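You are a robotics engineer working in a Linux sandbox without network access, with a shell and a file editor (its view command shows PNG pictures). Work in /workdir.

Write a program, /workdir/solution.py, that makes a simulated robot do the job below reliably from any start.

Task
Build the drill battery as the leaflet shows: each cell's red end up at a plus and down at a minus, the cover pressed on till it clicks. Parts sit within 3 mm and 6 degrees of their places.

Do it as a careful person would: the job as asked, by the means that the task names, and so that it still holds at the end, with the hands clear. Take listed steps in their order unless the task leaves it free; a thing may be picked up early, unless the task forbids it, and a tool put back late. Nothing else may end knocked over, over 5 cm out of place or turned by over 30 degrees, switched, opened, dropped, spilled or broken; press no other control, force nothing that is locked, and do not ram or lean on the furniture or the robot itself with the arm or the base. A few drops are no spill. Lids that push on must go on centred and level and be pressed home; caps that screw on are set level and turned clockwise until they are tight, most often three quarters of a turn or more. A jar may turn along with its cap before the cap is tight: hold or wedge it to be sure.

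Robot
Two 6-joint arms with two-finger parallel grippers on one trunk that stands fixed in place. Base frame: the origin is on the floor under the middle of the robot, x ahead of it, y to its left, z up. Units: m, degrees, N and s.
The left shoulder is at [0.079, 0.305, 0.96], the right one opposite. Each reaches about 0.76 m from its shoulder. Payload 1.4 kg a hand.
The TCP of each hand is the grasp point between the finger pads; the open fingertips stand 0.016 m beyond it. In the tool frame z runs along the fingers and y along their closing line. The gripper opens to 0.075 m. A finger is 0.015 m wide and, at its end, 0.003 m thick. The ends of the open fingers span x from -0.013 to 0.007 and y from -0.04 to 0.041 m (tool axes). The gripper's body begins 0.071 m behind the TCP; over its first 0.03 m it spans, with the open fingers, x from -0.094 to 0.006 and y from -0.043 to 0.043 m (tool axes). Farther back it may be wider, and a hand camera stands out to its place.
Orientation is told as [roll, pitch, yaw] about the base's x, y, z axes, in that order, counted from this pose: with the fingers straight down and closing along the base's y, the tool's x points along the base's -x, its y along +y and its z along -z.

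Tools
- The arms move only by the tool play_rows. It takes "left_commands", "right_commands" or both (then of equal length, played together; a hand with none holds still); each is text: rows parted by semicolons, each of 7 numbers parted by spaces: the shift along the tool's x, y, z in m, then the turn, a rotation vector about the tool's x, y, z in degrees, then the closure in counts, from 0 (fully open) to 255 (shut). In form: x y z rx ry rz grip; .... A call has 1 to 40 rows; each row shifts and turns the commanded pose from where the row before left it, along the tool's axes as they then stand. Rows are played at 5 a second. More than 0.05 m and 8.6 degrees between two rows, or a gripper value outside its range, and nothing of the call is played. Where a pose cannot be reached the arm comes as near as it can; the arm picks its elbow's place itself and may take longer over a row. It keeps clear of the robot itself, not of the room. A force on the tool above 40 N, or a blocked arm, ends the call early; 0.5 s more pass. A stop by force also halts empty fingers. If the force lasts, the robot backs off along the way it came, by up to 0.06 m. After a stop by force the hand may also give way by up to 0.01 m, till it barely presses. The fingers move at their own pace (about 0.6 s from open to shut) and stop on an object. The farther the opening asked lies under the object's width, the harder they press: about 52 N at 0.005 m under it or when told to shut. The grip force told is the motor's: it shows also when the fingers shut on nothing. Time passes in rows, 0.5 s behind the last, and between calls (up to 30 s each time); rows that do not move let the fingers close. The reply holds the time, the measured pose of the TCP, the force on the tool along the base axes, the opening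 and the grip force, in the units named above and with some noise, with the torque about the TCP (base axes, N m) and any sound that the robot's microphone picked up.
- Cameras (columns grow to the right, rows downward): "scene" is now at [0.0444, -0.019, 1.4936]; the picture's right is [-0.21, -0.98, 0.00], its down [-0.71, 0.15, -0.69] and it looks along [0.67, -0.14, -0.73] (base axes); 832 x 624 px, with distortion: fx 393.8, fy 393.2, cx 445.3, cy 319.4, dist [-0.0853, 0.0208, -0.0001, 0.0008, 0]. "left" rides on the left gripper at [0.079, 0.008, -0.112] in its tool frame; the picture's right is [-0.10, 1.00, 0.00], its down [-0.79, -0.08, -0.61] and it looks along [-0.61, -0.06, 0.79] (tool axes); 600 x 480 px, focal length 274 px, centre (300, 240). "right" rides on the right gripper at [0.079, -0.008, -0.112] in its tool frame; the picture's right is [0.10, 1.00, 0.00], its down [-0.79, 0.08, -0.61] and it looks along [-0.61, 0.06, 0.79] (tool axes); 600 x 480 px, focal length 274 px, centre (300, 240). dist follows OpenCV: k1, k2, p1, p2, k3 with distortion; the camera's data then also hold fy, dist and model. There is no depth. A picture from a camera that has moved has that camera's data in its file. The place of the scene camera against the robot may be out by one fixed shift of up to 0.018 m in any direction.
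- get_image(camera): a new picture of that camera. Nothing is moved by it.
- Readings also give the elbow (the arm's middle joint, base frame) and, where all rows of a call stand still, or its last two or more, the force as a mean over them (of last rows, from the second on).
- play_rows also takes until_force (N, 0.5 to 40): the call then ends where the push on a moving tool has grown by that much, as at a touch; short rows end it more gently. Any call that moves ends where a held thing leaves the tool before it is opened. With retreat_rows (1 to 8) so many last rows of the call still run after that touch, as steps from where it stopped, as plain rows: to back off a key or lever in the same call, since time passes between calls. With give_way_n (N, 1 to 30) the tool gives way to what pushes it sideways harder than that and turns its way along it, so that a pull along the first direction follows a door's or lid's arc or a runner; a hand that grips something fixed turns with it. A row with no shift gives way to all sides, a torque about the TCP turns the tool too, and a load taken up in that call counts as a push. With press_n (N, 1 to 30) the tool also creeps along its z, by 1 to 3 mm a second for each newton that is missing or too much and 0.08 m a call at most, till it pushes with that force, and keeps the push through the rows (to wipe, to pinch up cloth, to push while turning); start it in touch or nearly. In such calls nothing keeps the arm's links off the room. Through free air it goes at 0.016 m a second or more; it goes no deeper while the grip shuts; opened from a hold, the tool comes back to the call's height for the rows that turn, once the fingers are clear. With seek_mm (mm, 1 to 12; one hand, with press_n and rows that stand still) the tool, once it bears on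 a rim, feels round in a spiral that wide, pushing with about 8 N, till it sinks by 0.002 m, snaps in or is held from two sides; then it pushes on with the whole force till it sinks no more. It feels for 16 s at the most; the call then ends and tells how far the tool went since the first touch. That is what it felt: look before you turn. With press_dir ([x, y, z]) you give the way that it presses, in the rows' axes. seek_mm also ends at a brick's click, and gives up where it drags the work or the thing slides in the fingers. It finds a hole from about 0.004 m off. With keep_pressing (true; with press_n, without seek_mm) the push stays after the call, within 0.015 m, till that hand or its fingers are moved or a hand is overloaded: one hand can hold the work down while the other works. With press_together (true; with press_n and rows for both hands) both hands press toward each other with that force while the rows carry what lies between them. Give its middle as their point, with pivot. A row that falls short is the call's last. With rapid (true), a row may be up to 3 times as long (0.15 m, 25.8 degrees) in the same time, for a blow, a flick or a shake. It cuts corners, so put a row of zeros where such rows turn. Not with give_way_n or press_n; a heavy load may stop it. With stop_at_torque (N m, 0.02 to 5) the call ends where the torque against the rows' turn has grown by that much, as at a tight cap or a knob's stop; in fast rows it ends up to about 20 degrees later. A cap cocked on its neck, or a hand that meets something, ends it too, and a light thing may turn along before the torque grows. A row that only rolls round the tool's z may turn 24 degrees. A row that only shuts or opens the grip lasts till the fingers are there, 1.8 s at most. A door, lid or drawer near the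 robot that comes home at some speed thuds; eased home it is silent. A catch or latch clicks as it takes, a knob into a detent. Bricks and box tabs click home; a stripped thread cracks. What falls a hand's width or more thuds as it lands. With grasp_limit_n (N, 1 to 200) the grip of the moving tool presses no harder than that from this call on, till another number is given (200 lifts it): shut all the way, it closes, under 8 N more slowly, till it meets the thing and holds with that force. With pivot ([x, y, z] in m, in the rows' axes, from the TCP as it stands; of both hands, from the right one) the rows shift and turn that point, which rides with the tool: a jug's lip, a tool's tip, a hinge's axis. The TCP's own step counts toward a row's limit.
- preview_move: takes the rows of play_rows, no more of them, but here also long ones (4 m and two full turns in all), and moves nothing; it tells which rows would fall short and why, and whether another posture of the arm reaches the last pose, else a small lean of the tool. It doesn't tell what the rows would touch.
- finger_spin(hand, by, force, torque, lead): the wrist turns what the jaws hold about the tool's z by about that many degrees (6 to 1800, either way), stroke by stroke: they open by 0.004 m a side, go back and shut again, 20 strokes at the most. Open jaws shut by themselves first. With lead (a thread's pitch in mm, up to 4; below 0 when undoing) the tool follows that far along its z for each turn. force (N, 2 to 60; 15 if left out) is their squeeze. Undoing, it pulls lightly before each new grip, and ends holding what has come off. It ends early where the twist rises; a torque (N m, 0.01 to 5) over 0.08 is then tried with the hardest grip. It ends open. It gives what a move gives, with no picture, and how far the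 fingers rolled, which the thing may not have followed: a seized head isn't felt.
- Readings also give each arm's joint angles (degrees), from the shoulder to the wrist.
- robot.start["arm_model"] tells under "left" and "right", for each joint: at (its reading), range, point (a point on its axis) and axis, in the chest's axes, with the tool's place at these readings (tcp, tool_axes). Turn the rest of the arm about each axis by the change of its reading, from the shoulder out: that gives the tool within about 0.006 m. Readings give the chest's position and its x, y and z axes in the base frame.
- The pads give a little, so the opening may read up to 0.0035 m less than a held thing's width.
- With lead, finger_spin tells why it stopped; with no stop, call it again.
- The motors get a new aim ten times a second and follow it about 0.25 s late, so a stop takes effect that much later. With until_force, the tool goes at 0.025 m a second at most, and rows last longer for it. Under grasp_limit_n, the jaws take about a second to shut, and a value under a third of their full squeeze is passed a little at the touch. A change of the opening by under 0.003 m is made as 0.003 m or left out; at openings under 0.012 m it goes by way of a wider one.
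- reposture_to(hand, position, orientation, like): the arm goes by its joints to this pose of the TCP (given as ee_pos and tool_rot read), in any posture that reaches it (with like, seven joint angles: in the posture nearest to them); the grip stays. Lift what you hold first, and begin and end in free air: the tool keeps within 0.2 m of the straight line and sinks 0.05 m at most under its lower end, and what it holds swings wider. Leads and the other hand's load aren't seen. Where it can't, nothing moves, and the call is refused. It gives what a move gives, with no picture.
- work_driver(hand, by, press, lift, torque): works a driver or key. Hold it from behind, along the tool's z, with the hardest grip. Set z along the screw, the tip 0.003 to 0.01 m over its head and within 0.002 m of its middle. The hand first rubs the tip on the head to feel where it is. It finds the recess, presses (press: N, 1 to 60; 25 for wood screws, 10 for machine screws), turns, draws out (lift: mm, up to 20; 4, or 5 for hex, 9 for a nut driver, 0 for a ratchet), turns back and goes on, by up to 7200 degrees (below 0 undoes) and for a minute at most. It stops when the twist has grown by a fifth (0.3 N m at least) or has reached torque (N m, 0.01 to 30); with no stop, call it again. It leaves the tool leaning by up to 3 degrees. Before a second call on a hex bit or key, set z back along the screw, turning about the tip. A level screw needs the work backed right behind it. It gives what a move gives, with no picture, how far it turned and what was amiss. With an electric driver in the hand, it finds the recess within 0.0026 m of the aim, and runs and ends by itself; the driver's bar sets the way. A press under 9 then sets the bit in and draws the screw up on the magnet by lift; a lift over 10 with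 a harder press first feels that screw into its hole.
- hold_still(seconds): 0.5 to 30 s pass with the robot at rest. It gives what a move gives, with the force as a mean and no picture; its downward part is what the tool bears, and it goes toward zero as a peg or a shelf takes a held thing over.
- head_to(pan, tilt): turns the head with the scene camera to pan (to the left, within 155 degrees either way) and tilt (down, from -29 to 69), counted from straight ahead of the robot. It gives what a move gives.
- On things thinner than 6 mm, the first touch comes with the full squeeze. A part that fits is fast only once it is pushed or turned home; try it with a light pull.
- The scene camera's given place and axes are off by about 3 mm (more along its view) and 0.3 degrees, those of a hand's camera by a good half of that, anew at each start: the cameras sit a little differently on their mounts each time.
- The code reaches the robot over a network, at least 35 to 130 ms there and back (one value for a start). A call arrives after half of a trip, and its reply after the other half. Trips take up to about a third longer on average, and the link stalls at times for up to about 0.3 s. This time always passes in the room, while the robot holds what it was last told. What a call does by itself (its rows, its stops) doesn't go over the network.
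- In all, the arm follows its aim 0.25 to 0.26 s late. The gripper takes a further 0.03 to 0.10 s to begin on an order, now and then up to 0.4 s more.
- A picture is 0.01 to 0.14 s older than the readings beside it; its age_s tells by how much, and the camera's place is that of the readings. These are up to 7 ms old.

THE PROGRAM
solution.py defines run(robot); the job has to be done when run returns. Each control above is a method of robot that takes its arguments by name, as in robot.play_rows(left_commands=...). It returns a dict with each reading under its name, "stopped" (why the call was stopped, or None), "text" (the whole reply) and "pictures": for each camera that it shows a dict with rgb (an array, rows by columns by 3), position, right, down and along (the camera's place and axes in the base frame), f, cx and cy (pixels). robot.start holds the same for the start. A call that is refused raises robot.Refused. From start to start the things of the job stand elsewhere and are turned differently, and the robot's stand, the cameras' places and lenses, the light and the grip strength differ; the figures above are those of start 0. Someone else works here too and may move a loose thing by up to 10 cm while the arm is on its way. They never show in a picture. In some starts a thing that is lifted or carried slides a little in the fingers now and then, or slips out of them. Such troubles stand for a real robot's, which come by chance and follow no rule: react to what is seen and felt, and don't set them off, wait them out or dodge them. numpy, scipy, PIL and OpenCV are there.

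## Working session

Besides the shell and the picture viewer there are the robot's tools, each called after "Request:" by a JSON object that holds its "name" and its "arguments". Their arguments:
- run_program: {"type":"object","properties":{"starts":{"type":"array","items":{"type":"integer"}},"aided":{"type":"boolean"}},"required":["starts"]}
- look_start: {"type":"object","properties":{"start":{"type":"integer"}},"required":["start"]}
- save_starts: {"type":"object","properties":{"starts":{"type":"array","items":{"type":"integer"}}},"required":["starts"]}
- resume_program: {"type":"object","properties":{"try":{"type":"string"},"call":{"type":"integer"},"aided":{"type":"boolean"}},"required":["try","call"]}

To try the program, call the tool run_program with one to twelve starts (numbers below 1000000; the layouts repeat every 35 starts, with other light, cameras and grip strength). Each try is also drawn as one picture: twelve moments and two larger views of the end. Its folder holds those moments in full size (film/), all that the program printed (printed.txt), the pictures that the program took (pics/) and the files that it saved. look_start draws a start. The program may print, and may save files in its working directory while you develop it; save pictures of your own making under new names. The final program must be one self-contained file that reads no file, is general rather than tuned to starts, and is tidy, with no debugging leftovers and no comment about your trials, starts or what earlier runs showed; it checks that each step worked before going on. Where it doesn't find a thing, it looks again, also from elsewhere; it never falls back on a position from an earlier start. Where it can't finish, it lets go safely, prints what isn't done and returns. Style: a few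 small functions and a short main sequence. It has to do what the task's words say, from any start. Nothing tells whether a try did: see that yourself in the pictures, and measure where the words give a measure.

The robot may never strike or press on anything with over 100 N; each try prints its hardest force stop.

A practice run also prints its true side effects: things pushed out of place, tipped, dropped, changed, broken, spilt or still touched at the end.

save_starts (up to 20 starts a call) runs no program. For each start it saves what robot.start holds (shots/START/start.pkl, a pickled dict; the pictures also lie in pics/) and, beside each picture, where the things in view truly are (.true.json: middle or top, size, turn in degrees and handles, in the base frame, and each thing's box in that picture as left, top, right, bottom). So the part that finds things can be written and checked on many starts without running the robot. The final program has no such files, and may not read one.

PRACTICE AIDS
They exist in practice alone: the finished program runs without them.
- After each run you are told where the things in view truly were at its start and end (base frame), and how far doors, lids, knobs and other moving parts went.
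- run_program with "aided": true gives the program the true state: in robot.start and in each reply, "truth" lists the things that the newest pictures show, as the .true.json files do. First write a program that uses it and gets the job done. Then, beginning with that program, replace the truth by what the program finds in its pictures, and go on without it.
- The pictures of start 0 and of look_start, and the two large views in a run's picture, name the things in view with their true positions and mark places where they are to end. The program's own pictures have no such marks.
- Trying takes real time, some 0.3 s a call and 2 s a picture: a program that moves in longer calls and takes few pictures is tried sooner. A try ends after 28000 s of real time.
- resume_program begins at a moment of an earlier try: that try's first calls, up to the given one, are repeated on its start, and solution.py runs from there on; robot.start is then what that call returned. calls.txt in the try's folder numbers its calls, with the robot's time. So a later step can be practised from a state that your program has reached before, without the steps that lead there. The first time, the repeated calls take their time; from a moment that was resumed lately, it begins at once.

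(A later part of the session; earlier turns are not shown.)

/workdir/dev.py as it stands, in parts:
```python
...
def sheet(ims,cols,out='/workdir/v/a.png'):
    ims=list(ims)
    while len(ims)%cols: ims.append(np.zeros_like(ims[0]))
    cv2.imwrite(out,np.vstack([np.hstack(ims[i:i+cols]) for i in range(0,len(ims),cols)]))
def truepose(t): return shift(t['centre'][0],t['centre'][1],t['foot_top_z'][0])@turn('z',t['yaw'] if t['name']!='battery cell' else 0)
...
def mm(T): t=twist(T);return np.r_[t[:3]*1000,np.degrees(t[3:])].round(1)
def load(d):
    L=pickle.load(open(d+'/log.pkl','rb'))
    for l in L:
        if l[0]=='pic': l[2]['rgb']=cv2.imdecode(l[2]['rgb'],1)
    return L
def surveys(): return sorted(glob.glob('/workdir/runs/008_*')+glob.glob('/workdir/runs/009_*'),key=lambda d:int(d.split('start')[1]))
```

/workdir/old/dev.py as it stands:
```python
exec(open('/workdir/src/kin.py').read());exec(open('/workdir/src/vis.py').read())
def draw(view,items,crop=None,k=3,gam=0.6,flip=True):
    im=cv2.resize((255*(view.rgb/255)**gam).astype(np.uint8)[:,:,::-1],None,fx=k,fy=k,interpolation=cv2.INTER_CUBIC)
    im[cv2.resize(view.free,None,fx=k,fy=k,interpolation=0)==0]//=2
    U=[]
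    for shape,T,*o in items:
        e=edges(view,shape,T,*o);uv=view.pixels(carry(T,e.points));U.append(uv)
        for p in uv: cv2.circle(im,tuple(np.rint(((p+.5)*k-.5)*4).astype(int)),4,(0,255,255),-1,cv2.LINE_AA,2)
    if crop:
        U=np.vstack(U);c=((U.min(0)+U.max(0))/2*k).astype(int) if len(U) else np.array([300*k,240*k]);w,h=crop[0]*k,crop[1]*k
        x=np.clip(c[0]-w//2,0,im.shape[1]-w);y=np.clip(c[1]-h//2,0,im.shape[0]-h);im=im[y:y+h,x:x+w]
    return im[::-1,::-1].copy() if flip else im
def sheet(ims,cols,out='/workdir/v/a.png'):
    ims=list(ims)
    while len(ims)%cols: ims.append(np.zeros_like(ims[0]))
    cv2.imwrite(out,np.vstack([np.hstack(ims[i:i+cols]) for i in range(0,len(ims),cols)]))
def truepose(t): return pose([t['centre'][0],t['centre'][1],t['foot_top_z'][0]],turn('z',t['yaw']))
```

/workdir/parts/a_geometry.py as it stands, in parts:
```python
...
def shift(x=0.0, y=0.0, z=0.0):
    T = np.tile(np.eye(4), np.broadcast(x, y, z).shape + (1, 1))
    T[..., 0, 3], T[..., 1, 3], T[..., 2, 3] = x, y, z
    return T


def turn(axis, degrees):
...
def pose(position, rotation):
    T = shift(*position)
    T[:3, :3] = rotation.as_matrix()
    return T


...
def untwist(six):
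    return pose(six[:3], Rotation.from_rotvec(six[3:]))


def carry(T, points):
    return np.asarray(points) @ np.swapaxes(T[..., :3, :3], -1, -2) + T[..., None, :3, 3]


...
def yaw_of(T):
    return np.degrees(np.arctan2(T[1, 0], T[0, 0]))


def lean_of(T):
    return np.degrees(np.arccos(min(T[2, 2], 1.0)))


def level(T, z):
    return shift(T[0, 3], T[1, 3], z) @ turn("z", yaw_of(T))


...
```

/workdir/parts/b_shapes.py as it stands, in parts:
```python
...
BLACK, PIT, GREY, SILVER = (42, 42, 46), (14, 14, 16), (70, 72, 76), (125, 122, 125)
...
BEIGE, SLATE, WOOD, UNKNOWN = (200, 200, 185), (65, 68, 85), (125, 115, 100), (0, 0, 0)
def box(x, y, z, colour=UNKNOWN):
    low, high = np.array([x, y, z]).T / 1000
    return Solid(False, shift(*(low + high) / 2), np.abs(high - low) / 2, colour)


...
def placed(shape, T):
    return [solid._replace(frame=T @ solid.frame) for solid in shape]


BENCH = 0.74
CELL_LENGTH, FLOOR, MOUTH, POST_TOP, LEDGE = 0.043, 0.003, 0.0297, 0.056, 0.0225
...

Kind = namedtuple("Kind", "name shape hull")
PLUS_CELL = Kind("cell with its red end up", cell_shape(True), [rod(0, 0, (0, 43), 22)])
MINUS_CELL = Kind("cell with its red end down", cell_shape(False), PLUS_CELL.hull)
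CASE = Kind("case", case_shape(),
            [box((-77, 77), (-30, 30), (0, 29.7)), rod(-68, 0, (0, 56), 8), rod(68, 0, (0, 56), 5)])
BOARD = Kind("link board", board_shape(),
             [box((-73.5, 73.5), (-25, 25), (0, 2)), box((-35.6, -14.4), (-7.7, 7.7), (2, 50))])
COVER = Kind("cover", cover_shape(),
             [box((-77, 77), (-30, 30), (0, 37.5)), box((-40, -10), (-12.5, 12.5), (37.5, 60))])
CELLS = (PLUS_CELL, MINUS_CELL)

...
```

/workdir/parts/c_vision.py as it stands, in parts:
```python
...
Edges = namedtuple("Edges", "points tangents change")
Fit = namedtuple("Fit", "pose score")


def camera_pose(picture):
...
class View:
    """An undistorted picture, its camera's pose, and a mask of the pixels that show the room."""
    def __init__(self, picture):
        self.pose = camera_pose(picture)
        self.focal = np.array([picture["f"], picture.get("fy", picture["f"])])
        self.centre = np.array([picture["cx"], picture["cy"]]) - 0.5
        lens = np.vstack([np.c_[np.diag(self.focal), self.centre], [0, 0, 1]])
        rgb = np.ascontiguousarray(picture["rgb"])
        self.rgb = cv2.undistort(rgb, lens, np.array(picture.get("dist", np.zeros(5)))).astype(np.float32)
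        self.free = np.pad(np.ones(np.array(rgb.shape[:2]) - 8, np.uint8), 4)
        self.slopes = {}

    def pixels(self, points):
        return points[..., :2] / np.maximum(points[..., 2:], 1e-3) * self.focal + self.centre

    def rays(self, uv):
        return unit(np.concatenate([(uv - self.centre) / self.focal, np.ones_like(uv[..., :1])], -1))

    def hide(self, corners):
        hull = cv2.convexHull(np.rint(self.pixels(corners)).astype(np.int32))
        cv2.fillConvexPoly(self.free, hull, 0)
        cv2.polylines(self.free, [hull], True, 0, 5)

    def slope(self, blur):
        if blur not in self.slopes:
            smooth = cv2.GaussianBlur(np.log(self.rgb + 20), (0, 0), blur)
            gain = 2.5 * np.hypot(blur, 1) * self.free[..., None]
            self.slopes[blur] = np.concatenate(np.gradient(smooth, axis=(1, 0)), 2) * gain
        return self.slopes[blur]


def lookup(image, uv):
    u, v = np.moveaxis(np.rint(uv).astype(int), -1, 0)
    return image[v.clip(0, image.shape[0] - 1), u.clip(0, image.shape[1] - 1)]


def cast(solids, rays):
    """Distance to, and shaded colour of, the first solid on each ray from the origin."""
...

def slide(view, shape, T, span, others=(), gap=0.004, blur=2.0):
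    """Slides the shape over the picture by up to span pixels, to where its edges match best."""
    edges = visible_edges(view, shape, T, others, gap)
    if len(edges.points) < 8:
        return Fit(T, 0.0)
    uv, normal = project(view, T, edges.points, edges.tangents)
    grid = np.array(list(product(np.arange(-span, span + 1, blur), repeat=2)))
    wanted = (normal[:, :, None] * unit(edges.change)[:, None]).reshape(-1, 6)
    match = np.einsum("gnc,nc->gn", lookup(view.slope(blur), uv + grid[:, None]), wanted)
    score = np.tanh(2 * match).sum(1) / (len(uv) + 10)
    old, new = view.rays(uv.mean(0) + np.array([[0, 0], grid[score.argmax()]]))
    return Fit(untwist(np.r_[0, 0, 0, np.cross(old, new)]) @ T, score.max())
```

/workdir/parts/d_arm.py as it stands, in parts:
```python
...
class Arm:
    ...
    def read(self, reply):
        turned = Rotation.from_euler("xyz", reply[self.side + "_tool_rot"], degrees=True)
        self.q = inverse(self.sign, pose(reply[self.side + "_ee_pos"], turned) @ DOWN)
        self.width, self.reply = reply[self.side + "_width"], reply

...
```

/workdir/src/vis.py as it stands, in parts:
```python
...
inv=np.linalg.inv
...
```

View /workdir/v/a.png

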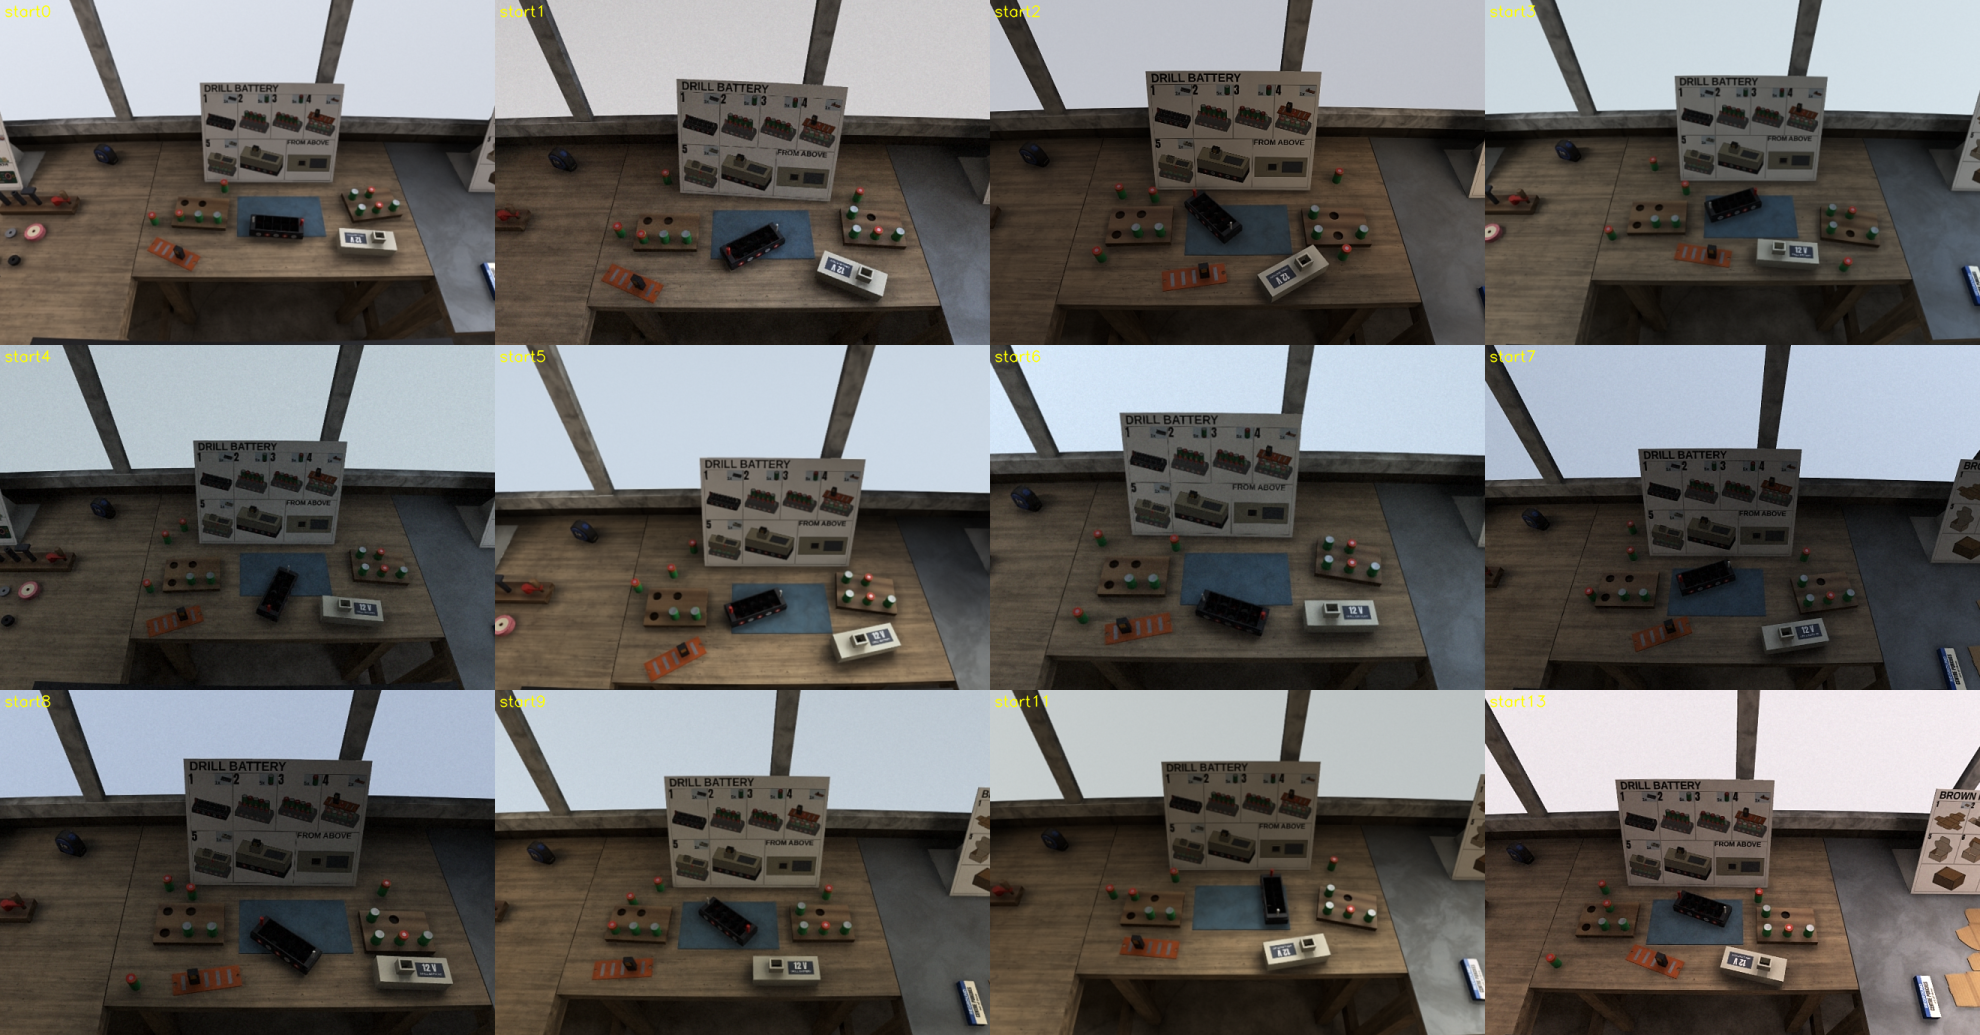

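```bash
cd /workdir && cat > t1.py <<'E'
from dev import *
ims=[]
for d in surveys():
    s=int(d.split('start')[1])
    P=[l for l in load(d) if l[0]=='pic']
    th=json.load(open(f'shots/{s}/pics/000_scene.true.json'))['things']+P[0][3]+P[1][3]
    lf=[t for t in th if t['name']=='leaflet' and abs(t['centre'][1])<.3]
    if lf: print(s,lf[0])
    if s in(14,15):
        v=View(P[0][2]);t=lf[0]
        T=truepose(t)@turn('z',90)@shift(-.0965)@turn('y',26.8)
        Y,Z=np.meshgrid(np.arange(250,-250,-1)/1000,np.arange(340,-40,-1)/1000)
        uv=v.pixels(carry(inv(v.pose)@T,np.stack([0*Y,Y,Z],-1)))
        im=cv2.remap(v.rgb,np.float32(uv),None,cv2.INTER_CUBIC);ims.append((255*(im.clip(0,255)/255)**.6).astype(np.uint8)[:,:,::-1].copy())
        Y,X=np.meshgrid(np.arange(250,-250,-1)/1000+t['centre'][1],np.arange(600,220,-1)/1000)
        uv=v.pixels(carry(inv(v.pose),np.stack([X,Y,0*X+.743],-1)))
        im=cv2.remap(v.rgb,np.float32(uv),None,cv2.INTER_CUBIC);ims.append((255*(im.clip(0,255)/255)**.6).astype(np.uint8)[:,:,::-1].copy())
for im in ims:
    im[40::50,::2]=(0,255,255);im[::2,::50]=(0,255,255)
sheet([cv2.resize(i,None,fx=1.5,fy=1.5) for i in ims],2)
E
python t1.py
```

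```text
14 {'name': 'leaflet', 'centre': [0.627, -0.16, 0.873], 'size': [0.42, 0.193, 0.265], 'yaw': -90.0, 'tilt': 0, 'foot_top_z': [0.74, 1.005], 'box': [288, 55, 551, 274]}
15 {'name': 'leaflet', 'centre': [0.621, 0.016, 0.873], 'size': [0.42, 0.193, 0.265], 'yaw': -86.0, 'tilt': 0, 'foot_top_z': [0.74, 1.005], 'box': [397, 95, 615, 271]}
```

View /workdir/v/a.png

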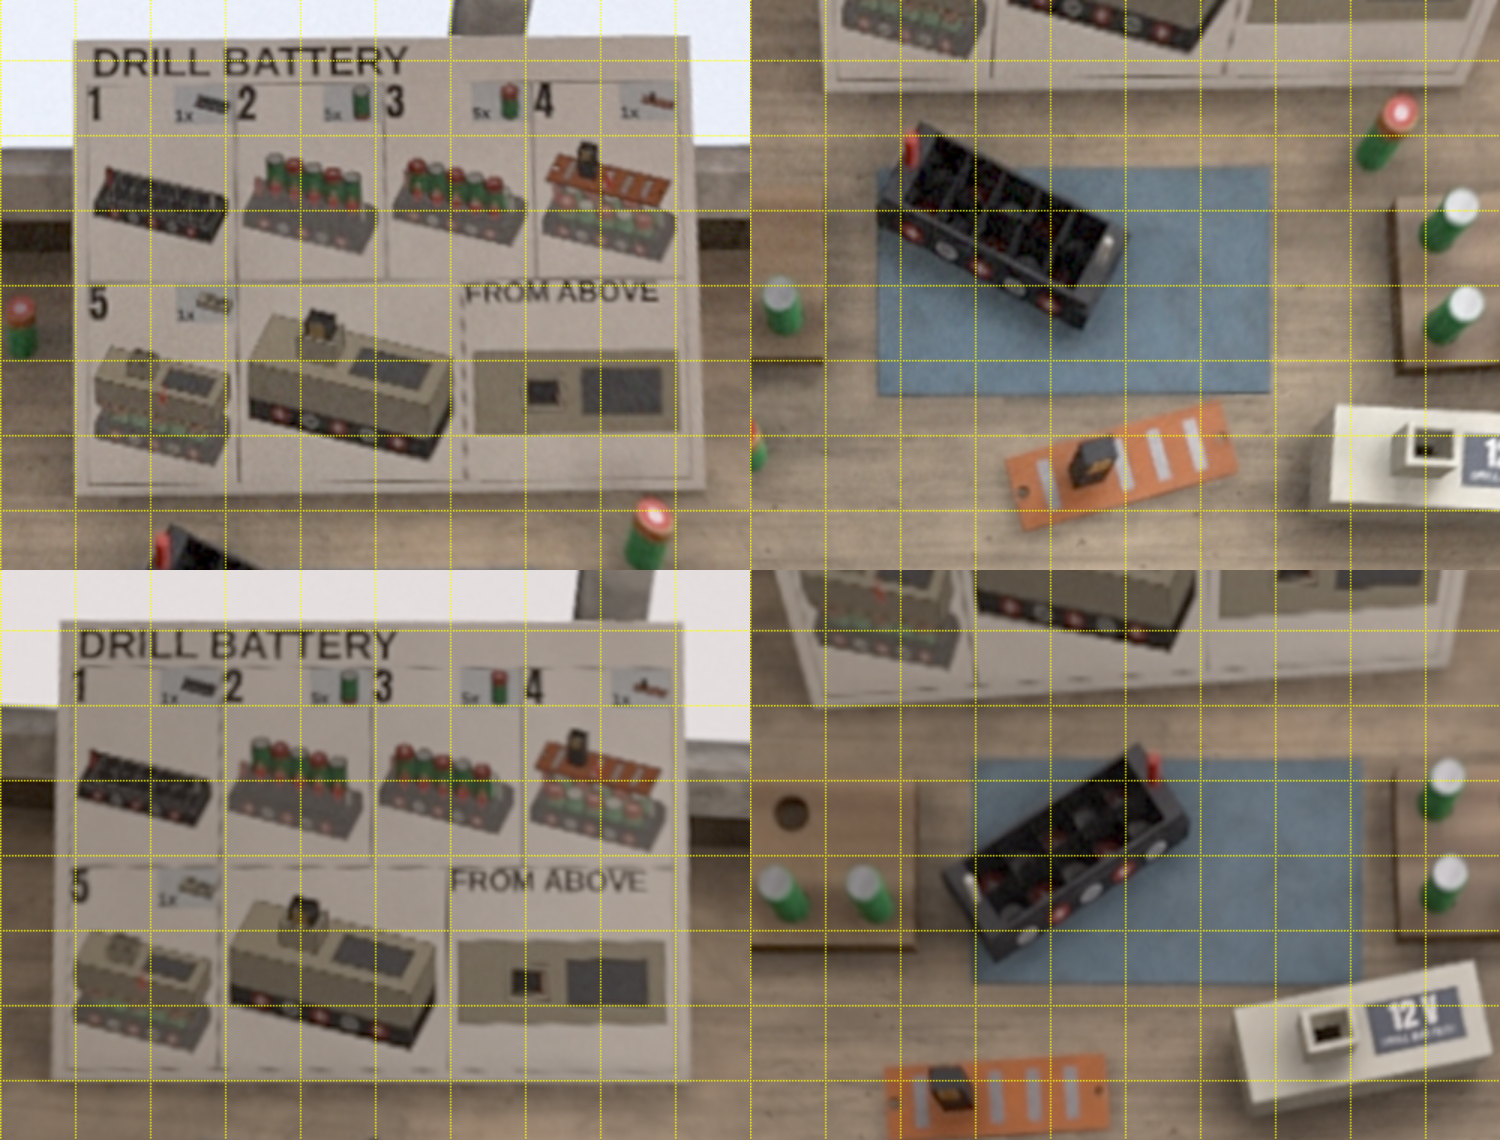

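```bash
cd /workdir && python - <<'E'
p='parts/c_vision.py';s=open(p).read()
a=s.index('    def slope(self');b=s.index('def lookup')
s=s[:a]+'''    def on_level(self, uv, z):
        """The point at height z that shows at a pixel."""
        ray = self.pose[:3, :3] @ self.rays(np.asarray(uv, float))
        return self.pose[:3, 3] + ray * (z - self.pose[2, 3]) / min(ray[2], -0.01)


'''+s[b:]
s=s.replace("        self.slopes = {}\n","")
a=s.index('def slide(')
s=s[:a]+'''def tones(rgb):
    """Logarithmic colours, in which hue counts for more than brightness."""
    logs = cv2.GaussianBlur(np.log(np.float32(rgb) + 20), (0, 0), 0.7)
    return logs - 0.5 * logs.mean(2, keepdims=True)


def match(view, shape, guesses, span, step):
    """Draws the shape at each guess (camera frame) and slides that over the picture by up to span pixels."""
    reach = int(span / step) + 1
    small = cv2.resize(view.rgb, None, fx=1 / step, fy=1 / step, interpolation=cv2.INTER_AREA)
    picture, fits = np.pad(tones(small), [[reach] * 2, [reach] * 2, [0, 0]], "edge"), []
    corners = np.vstack([carry(solid.frame, CORNERS * solid.half) for solid in shape])
    for T in guesses:
        uv = view.pixels(carry(T, corners)) / step
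        (left, top), (right, bottom) = np.clip([uv.min(0) - 2, uv.max(0) + 3], 0, small.shape[1::-1]).astype(int)
        if min(right - left, bottom - top) < 5:
            continue
        grid = (np.dstack(np.meshgrid(np.arange(left, right), np.arange(top, bottom))) + 0.5) * step - 0.5
        depth, colour = cast(placed(shape, T), view.rays(grid.reshape(-1, 2)))
        colour[colour.max(1) == 0] = WOOD
        mask = cv2.dilate(np.uint8(depth < np.inf).reshape(grid.shape[:2]), np.ones((5, 5))) * lookup(view.free, grid)
        window = picture[top:bottom + 2 * reach, left:right + 2 * reach]
        scores = cv2.matchTemplate(window, tones(colour.reshape(*mask.shape, 3)), cv2.TM_CCOEFF_NORMED, mask=mask)
        _, score, _, where = cv2.minMaxLoc(np.where(np.abs(scores) < 1, scores, np.float32(0)))
        old, new = view.rays(grid.mean((0, 1)) + np.array([[reach, reach], where]) * step - reach * step)
        fits.append(Fit(untwist(np.r_[0, 0, 0, np.cross(old, new)]) @ T, score))
    return sorted(fits, key=lambda fit: -fit.score)
'''
s=s.replace('Fit = namedtuple("Fit", "pose score")\n','Fit = namedtuple("Fit", "pose score")\nCORNERS = np.array(list(product((1, -1), repeat=3)))\n')
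open(p,'w').write(s)
p='parts/b_shapes.py';s=open(p).read()
s=s.replace('''Kind = namedtuple''','''def leaflet_shape():
    """The leaning sheet with its drawings; the origin lies in the middle of its front foot."""
    drawings = [(170, 217, 106, 195), (162, 227, 6, 96), (167, 223, -93, -4), (157, 230, -192, -104),
                (22, 97, 105, 195), (27, 120, -45, 93), (41, 97, -195, -57)]
    sheet = [box((0, 302), (-210, 210), (-2, 0), (170, 160, 150))]
    return placed(sheet + [box(d[:2], d[2:], (0, 1), GREY) for d in drawings], turn("y", -60))


Kind = namedtuple''')
s=s.replace('''CELLS = (PLUS''','''MAT = Kind("mat", [box((-75, 75), (-130, 130), (0, 3), (70, 95, 120))], [])
LEAFLET = Kind("leaflet", leaflet_shape(), placed([box((0, 305), (-215, 215), (-90, 5))], turn("y", -60)))
CELLS = (PLUS''')
open(p,'w').write(s)
E
cat > parts/e_survey.py <<'E'
# ---------------------------------------------------------------- the bench as the head sees it

class Thing:
    """Something on the bench. charted is its pose as the head saw it, for as long as it has not been moved."""

    def __init__(self, kind, where):
        self.kind, self.pose, self.charted = kind, where, where

    def hull(self):
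        return placed(self.kind.hull, self.pose)


def grounded(view, T, z):
    """Slides a pose in the camera's frame along its ray to height z, and sets it level."""
    return shift(*view.on_level(view.pixels(T[:3, 3]), z)) @ turn("z", yaw_of(view.pose @ T))


def spot(view, kind, z, places, yaws, span, step):
    """Finds one thing that stands at height z, within span pixels of one of the places."""
    def search(poses, span, step):
        return match(view, kind.shape, inv(view.pose) @ np.array(poses), span, step)

    rough = search([shift(x, y, z) @ turn("z", yaw) for x, y in places for yaw in yaws], span, step)
    closer = [grounded(view, fit.pose, z) @ turn("z", yaw) for fit in rough[:5] for yaw in (-6, -3, 0, 3, 6)]
    if kind in (CASE, BOARD, COVER):
        closer += [T @ turn("z", 180) for T in closer]
    best = search(closer, 3 * step, step // 2)[0]
    return Fit(grounded(view, best.pose, z), best.score)


def spot_cells(view):
    """Finds the cells among the green blots: standing either way up, or lying."""
    logs = cv2.GaussianBlur(np.log(view.rgb + 20), (0, 0), 0.8)
    logs -= np.median(logs[view.free > 0], axis=0)
    green = (logs[..., 1] - np.maximum(logs[..., 0], logs[..., 2]) > 0.16) * view.free
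    _, _, stats, middles = cv2.connectedComponentsWithStats(np.uint8(green))
    cells = []
    for area, uv in zip(stats[1:, cv2.CC_STAT_AREA], middles[1:]):
        x, y, _ = view.on_level(uv, BENCH + 0.024)
        if area < 10:
            continue
        upright = [inv(view.pose) @ shift(x, y, BENCH + 0.002)]
        lying = (inv(view.pose) @ shift(*view.on_level(uv, BENCH + 0.011)) @ turn("z", np.arange(0, 360, 15))
                 @ turn("y", 90) @ shift(z=-CELL_LENGTH / 2))
        options = [(match(view, kind.shape + [SOCKET], upright, 7, 1)[0], kind, 0.002, 0) for kind in CELLS]
        options.append((match(view, PLUS_CELL.shape, lying, 7, 1)[0], PLUS_CELL, 0.011, 90))
        fit, kind, height, lean = max(options, key=lambda option: option[0].score)
        T = grounded(view, fit.pose, BENCH + height) if not lean else view.pose @ fit.pose
        cells.append((kind, T, area, [round(o[0].score, 2) for o in options]))
    return cells
E
sed -i 's/^CELLS = (PLUS_CELL, MINUS_CELL)/CELLS = (PLUS_CELL, MINUS_CELL)\nSOCKET = rod(0, 0, (0, 13), 23.5)/' parts/b_shapes.py
cat > t2.py <<'E'
from dev import *
ims=[]
for d in surveys():
    s=int(d.split('start')[1])
    P=[l for l in load(d) if l[0]=='pic'];th=P[0][3];v=View(P[0][2]);t0=time.time()
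    lf=spot(v,LEAFLET,BENCH,[(x,0) for x in(.5,.56,.62,.68,.74)],[0],130,4)
    v.hide(carry(inv(v.pose)@lf.pose@turn('y',-60),[(x,y,0) for x in(.025,.31) for y in(-.2,.2)]))
    mat=spot(v,MAT,BENCH,[(lf.pose[0,3]-.12,lf.pose[1,3])],[0],80,2)
    out=[];items=[(LEAFLET.shape,inv(v.pose)@lf.pose),(MAT.shape,inv(v.pose)@mat.pose)]
    mx,my=mat.pose[:2,3]
    for K,name,z in((CASE,'battery case',.743),(BOARD,'link board',.74),(COVER,'battery cover',.74)):
        f=spot(v,K,z,[(mx-.05,my+y) for y in(-.3,0,.3)],np.arange(0,360,15),90,2)
        t=truepose([t for t in th if t['name']==name][0]);out.append('%s %.2f %s %.0f'%(name[-5:],f.score,((f.pose-t)[:2,3]*1000).round(),(yaw_of(inv(t)@f.pose))))
        items.append((K.shape,inv(v.pose)@f.pose))
    print(s,'leaf %.2f'%lf.score,mm(lf.pose)[[0,1,5]],'mat %.2f'%mat.score,mm(mat.pose)[[0,1,5]],*out,'%.1fs'%(time.time()-t0))
    C=[t for t in th if t['name']=='battery cell'];row=[]
    for K,T,area,sc in spot_cells(v):
        t=min(C,key=lambda t:norm(T[:2,3]-t['centre'][:2]));e=(T[:2,3]-t['centre'][:2])*1000
        ok=norm(e)<30 and (t['tilt']==0)==(K is PLUS_CELL) and lean_of(T)<10
        row.append((ok,e,area,sc,T[:2,3]))
    g=[r for r in row if r[0]]
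    print('    ok',len(g),'err',np.mean([r[1] for r in g],0).round(),np.std([r[1] for r in g],0).round(1),'area',min(r[2] for r in g),'score',min(max(r[3]) for r in g),'lead %.2f'%min(np.diff(sorted(r[3]))[-1] for r in g),'BAD',[(r[1].round().tolist() if norm(r[1])<40 else r[4].round(2).tolist(),int(r[2]),r[3]) for r in row if not r[0]])
E
python t2.py
```

```text
0 leaf 0.62 [701.5 -80.6  -0.8] mat 0.21 [ 567.2 -110.    -1.2]  case 0.85 [9. 6.] -0 board 0.88 [6. 9.] -0 cover 0.85 [350.  80.] 99 4.9s
    ok 8 err [8. 5.] [2.6 4.1] area 62 score 0.63 lead 0.00 BAD [([8.0, 3.0], 60, [0.63, 0.65, 0.54]), ([7.0, 3.0], 70, [0.6, 0.61, 0.48])]
1 leaf 0.59 [626.  -40.6  -5.1] mat 0.20 [506.  -60.3  -0.7]  case 0.82 [0. 5.] 2 board 0.89 [-1.  9.] 0 cover 0.53 [-2.  2.] -1 5.7s
    ok 6 err [1. 5.] [0.6 3. ] area 86 score 0.65 lead 0.09 BAD [([-9.0, 4.0], 94, [0.57, 0.71, 0.62]), ([-9.0, 8.0], 117, [0.59, 0.64, 0.59]), ([-9.0, 3.0], 125, [0.68, 0.7, 0.62]), ([-1.0, 3.0], 89, [0.61, 0.62, 0.42])]
2 leaf 0.57 [646.1   0.1   0. ] mat 0.22 [516.9 -11.3   2.6]  case 0.85 [11.  5.] 1 board 0.88 [12.  4.] 0 cover 0.65 [13.  3.] -1 5.9s
    ok 5 err [13.  4.] [1.1 1.2] area 120 score 0.69 lead 0.15 BAD [([3.0, 9.0], 119, [0.66, 0.71, 0.62]), ([1.0, 2.0], 115, [0.7, 0.73, 0.67]), ([1.0, 3.0], 106, [0.68, 0.71, 0.63]), ([7.0, 7.0], 118, [0.54, 0.64, 0.53]), ([2.0, -0.0], 126, [0.71, 0.72, 0.62])]
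3 leaf 0.58 [694.6 -62.3   0.5] mat 0.21 [563.9 -59.7   0. ]  case 1.00 [ 165. -195.] 151 board 0.88 [10.  6.] -0 cover 0.65 [311.  31.] -176 4.8s
    ok 7 err [10.  4.] [1.3 1.8] area 66 score 0.7 lead 0.03 BAD [([-2.0, 2.0], 88, [0.7, 0.73, 0.69]), ([-2.0, 3.0], 91, [0.7, 0.74, 0.66]), ([0.58, 0.94], 10, [0.27, 0.55, 0.56]), ([-1.0, 1.0], 105, [0.65, 0.7, 0.6])]
4 leaf 0.57 [625.5 -71.8  -0.7] mat 0.26 [ 521.2 -118.8   -1.5]  case 0.85 [13. -3.] -0 board 0.89 [13. -1.] 1 cover 0.70 [335. 343.] -84 4.8s
    ok 7 err [13. -4.] [1.  2.9] area 71 score 0.65 lead 0.00 BAD [([4.0, -5.0], 79, [0.72, 0.75, 0.67]), ([3.0, -6.0], 86, [0.7, 0.72, 0.67]), ([10.0, -2.0], 63, [0.63, 0.64, 0.52])]
5 leaf 0.60 [ 541.2 -109.1   -0.2] mat 0.21 [ 409.9 -112.3   -0.2]  case 0.81 [4. 6.] -0 board 0.90 [5. 8.] 1 cover 0.55 [3. 4.] -1 5.7s
    ok 6 err [4. 5.] [0.8 1.4] area 83 score 0.62 lead 0.04 BAD [([-6.0, 3.0], 66, [0.63, 0.66, 0.6]), ([3.0, 6.0], 65, [0.58, 0.6, 0.49]), ([-4.0, 1.0], 101, [0.65, 0.66, 0.59]), ([3.0, 5.0], 72, [0.54, 0.62, 0.4])]
6 leaf 0.61 [643.   61.   -2.9] mat 0.29 [525.2 -11.4  -8.6]  case 0.77 [3. 9.] -2 board 0.89 [ 4. 13.] -1 cover 0.61 [280. 271.] 179 5.9s
    ok 7 err [5. 8.] [1.2 4.4] area 114 score 0.65 lead 0.02 BAD [([-3.0, 6.0], 142, [0.69, 0.74, 0.69]), ([-0.0, 5.0], 91, [0.63, 0.63, 0.53]), ([1.0, 5.0], 90, [0.58, 0.6, 0.44])]
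7 leaf 0.57 [578.1  30.1  -1.4] mat 0.20 [458.   34.3   0.1]  case 0.84 [ 2. -1.] -1 board 0.89 [2. 0.] 1 cover 0.62 [ 2. -3.] -2 5.1s
    ok 7 err [ 3. -2.] [1.2 3.1] area 67 score 0.66 lead 0.02 BAD [([-3.0, -3.0], 83, [0.61, 0.71, 0.67]), ([-4.0, -3.0], 87, [0.69, 0.71, 0.63]), ([-8.0, 1.0], 82, [0.66, 0.7, 0.62])]
8 leaf 0.57 [621.5 -73.3  -0.8] mat 0.21 [ 503.6 -119.7    1.4]  case 0.77 [-5. -4.] -0 board 0.86 [-2. -4.] 1 cover 0.59 [-5. -7.] -1 6.5s
    ok 7 err [-4. -5.] [0.8 1.6] area 111 score 0.64 lead 0.01 BAD [([-12.0, -7.0], 114, [0.66, 0.72, 0.63]), ([-14.0, 0.0], 133, [0.64, 0.68, 0.66]), ([-12.0, -7.0], 115, [0.67, 0.67, 0.61])]
9 leaf 0.57 [624.3 -16.6  -0.9] mat 0.25 [501.8  27.5  -1.5]  case 0.84 [-6. -8.] 1 board 0.90 [-3. -7.] -0 cover 0.59 [-4. -8.] -1 5.8s
    ok 8 err [-4. -8.] [1.1 1.2] area 76 score 0.66 lead 0.02 BAD [([-16.0, -15.0], 102, [0.71, 0.73, 0.64]), ([-17.0, -3.0], 103, [0.66, 0.69, 0.62])]
11 leaf 0.60 [693.8 -17.4  -0.8] mat 0.20 [558.2 -17.2  -0. ]  case 0.85 [ 3. -4.] 0 board 0.86 [ 1. -2.] 2 cover 0.45 [33. 33.] -109 5.1s
    ok 7 err [ 3. -5.] [1.5 4. ] area 70 score 0.58 lead 0.01 BAD [([-5.0, -1.0], 91, [0.59, 0.68, 0.62]), ([-8.0, -5.0], 91, [0.71, 0.73, 0.63]), ([-8.0, -4.0], 99, [0.68, 0.71, 0.64])]
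13 leaf 0.58 [633.9  95.4  -1.4] mat 0.20 [511.3  93.1  -0.1]  case 0.85 [8. 9.] -0 board 0.89 [ 6. 10.] 1 cover 0.65 [305. 101.] 11 5.2s
    ok 8 err [6. 8.] [1.3 2.9] area 68 score 0.57 lead 0.02 BAD [([-5.0, 2.0], 104, [0.69, 0.72, 0.7]), ([-19.0, 14.0], 91, [0.64, 0.64, 0.66])]
14 leaf 0.57 [ 540.6 -166.9   -1. ] mat 0.17 [ 412.6 -125.4    1.2]  case 0.82 [  7. -11.] 0 board 0.85 [  8. -12.] 1 cover 0.54 [  9. -14.] -1 6.7s
    ok 7 err [  7. -11.] [1.5 2.3] area 93 score 0.63 lead 0.08 BAD [([-2.0, -9.0], 96, [0.69, 0.73, 0.62]), ([3.0, -8.0], 130, [0.56, 0.67, 0.56]), ([8.0, -11.0], 115, [0.57, 0.61, 0.42])]
15 leaf 0.60 [521.1  11.3   3.7] mat 0.20 [399.1 -12.5  -0.7]  case 0.85 [-5.  4.] -2 board 0.87 [-6.  4.] -1 cover 0.60 [-6.  3.] -0 6.7s
    ok 7 err [-6.  4.] [0.9 0.9] area 86 score 0.59 lead 0.06 BAD [([-13.0, -2.0], 115, [0.65, 0.7, 0.62]), ([-14.0, 7.0], 107, [0.58, 0.64, 0.57]), ([-10.0, 4.0], 71, [0.56, 0.6, 0.43])]
17 leaf 0.59 [683.1 102.6  -1.1] mat 0.22 [554.1  41.    0.8]  case 0.85 [-0.  7.] 2 board 0.89 [-1.  8.] 0 cover 0.63 [300. 231.] -171 6.2s
    ok 7 err [-1.  6.] [1.2 1.7] area 94 score 0.62 lead 0.02 BAD [([-13.0, 8.0], 126, [0.66, 0.7, 0.67]), ([-10.0, 2.0], 153, [0.7, 0.75, 0.68]), ([-10.0, 2.0], 168, [0.69, 0.72, 0.66])]
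18 leaf 0.57 [534.1 -43.7   0.5] mat 0.22 [411.8 -22.6   0.7]  case 0.78 [ 7. -7.] -0 board 0.85 [ 6. -5.] -0 cover 0.66 [301.  80.] 160 5.5s
    ok 7 err [ 7. -9.] [1.4 2.9] area 63 score 0.65 lead 0.01 BAD [([0.59, 0.97], 17, [0.06, 0.11, 0.2]), ([0.55, 0.89], 10, [0.34, 0.22, 0.31]), ([0.55, 0.89], 14, [0.36, 0.26, 0.31]), ([-2.0, -10.0], 92, [0.65, 0.69, 0.62]), ([-1.0, -11.0], 95, [0.64, 0.69, 0.59]), ([-1.0, -6.0], 82, [0.65, 0.65, 0.59])]
19 leaf 0.56 [ 624.2 -147.2   -1.5] mat 0.19 [ 504.2 -110.2   -1.7]  case 0.89 [0. 6.] -1 board 0.87 [-1.  6.] 0 cover 0.62 [342. 331.] -83 4.9s
    ok 5 err [-1.  4.] [1.8 1.5] area 95 score 0.65 lead 0.12 BAD [([-10.0, 3.0], 86, [0.67, 0.69, 0.64]), ([0.65, 0.85], 13, [0.25, 0.24, 0.25]), ([-11.0, 4.0], 84, [0.62, 0.71, 0.61]), ([-14.0, 11.0], 98, [0.67, 0.71, 0.67]), ([0.54, 0.9], 242, [0.28, 0.43, 0.61]), ([0.53, 0.88], 120, [0.26, 0.52, 0.6]), ([-6.0, 3.0], 88, [0.62, 0.66, 0.55]), ([-10.0, 10.0], 110, [0.5, 0.57, 0.53]), ([0.35, 0.84], 15, [0.38, 0.51, 0.44])]
```

```bash
cd /workdir && cat > t3.py <<'E'
from dev import *
ims=[]
def render(v,shape,T,c,w=40):
    g=np.dstack(np.meshgrid(np.arange(c[0]-w,c[0]+w),np.arange(c[1]-w//2-5,c[1]+w//2+5)))*1.0
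    col=cast(placed(shape,T),v.rays(g.reshape(-1,2)))[1].reshape(*g.shape[:2],3)
    return np.vstack([lookup(v.rgb,g),col])
for d in [surveys()[i] for i in (0,7,11)]:
    P=[l for l in load(d) if l[0]=='pic'];th=P[0][3];v=View(P[0][2])
    for K,t in [(COVER,[t for t in th if t['name']=='battery cover'][0])]+[(PLUS_CELL if t['tilt']==0 else MINUS_CELL,t) for t in th if t['name']=='battery cell'][1:8:3]:
        T=inv(v.pose)@truepose(t);c=v.pixels(carry(T,[(0,0,.02)]))[0].astype(int)
        ims.append(cv2.resize(render(v,K.shape,T,c).astype(np.uint8)[:,:,::-1],None,fx=4,fy=4,interpolation=0))
    print(np.median(v.rgb[330:380,300:600].reshape(-1,3),0))
sheet(ims,6)
E
python t3.py
```

```text
[109.  89.  74.]
[32. 38. 35.]
[91. 73. 68.]
```

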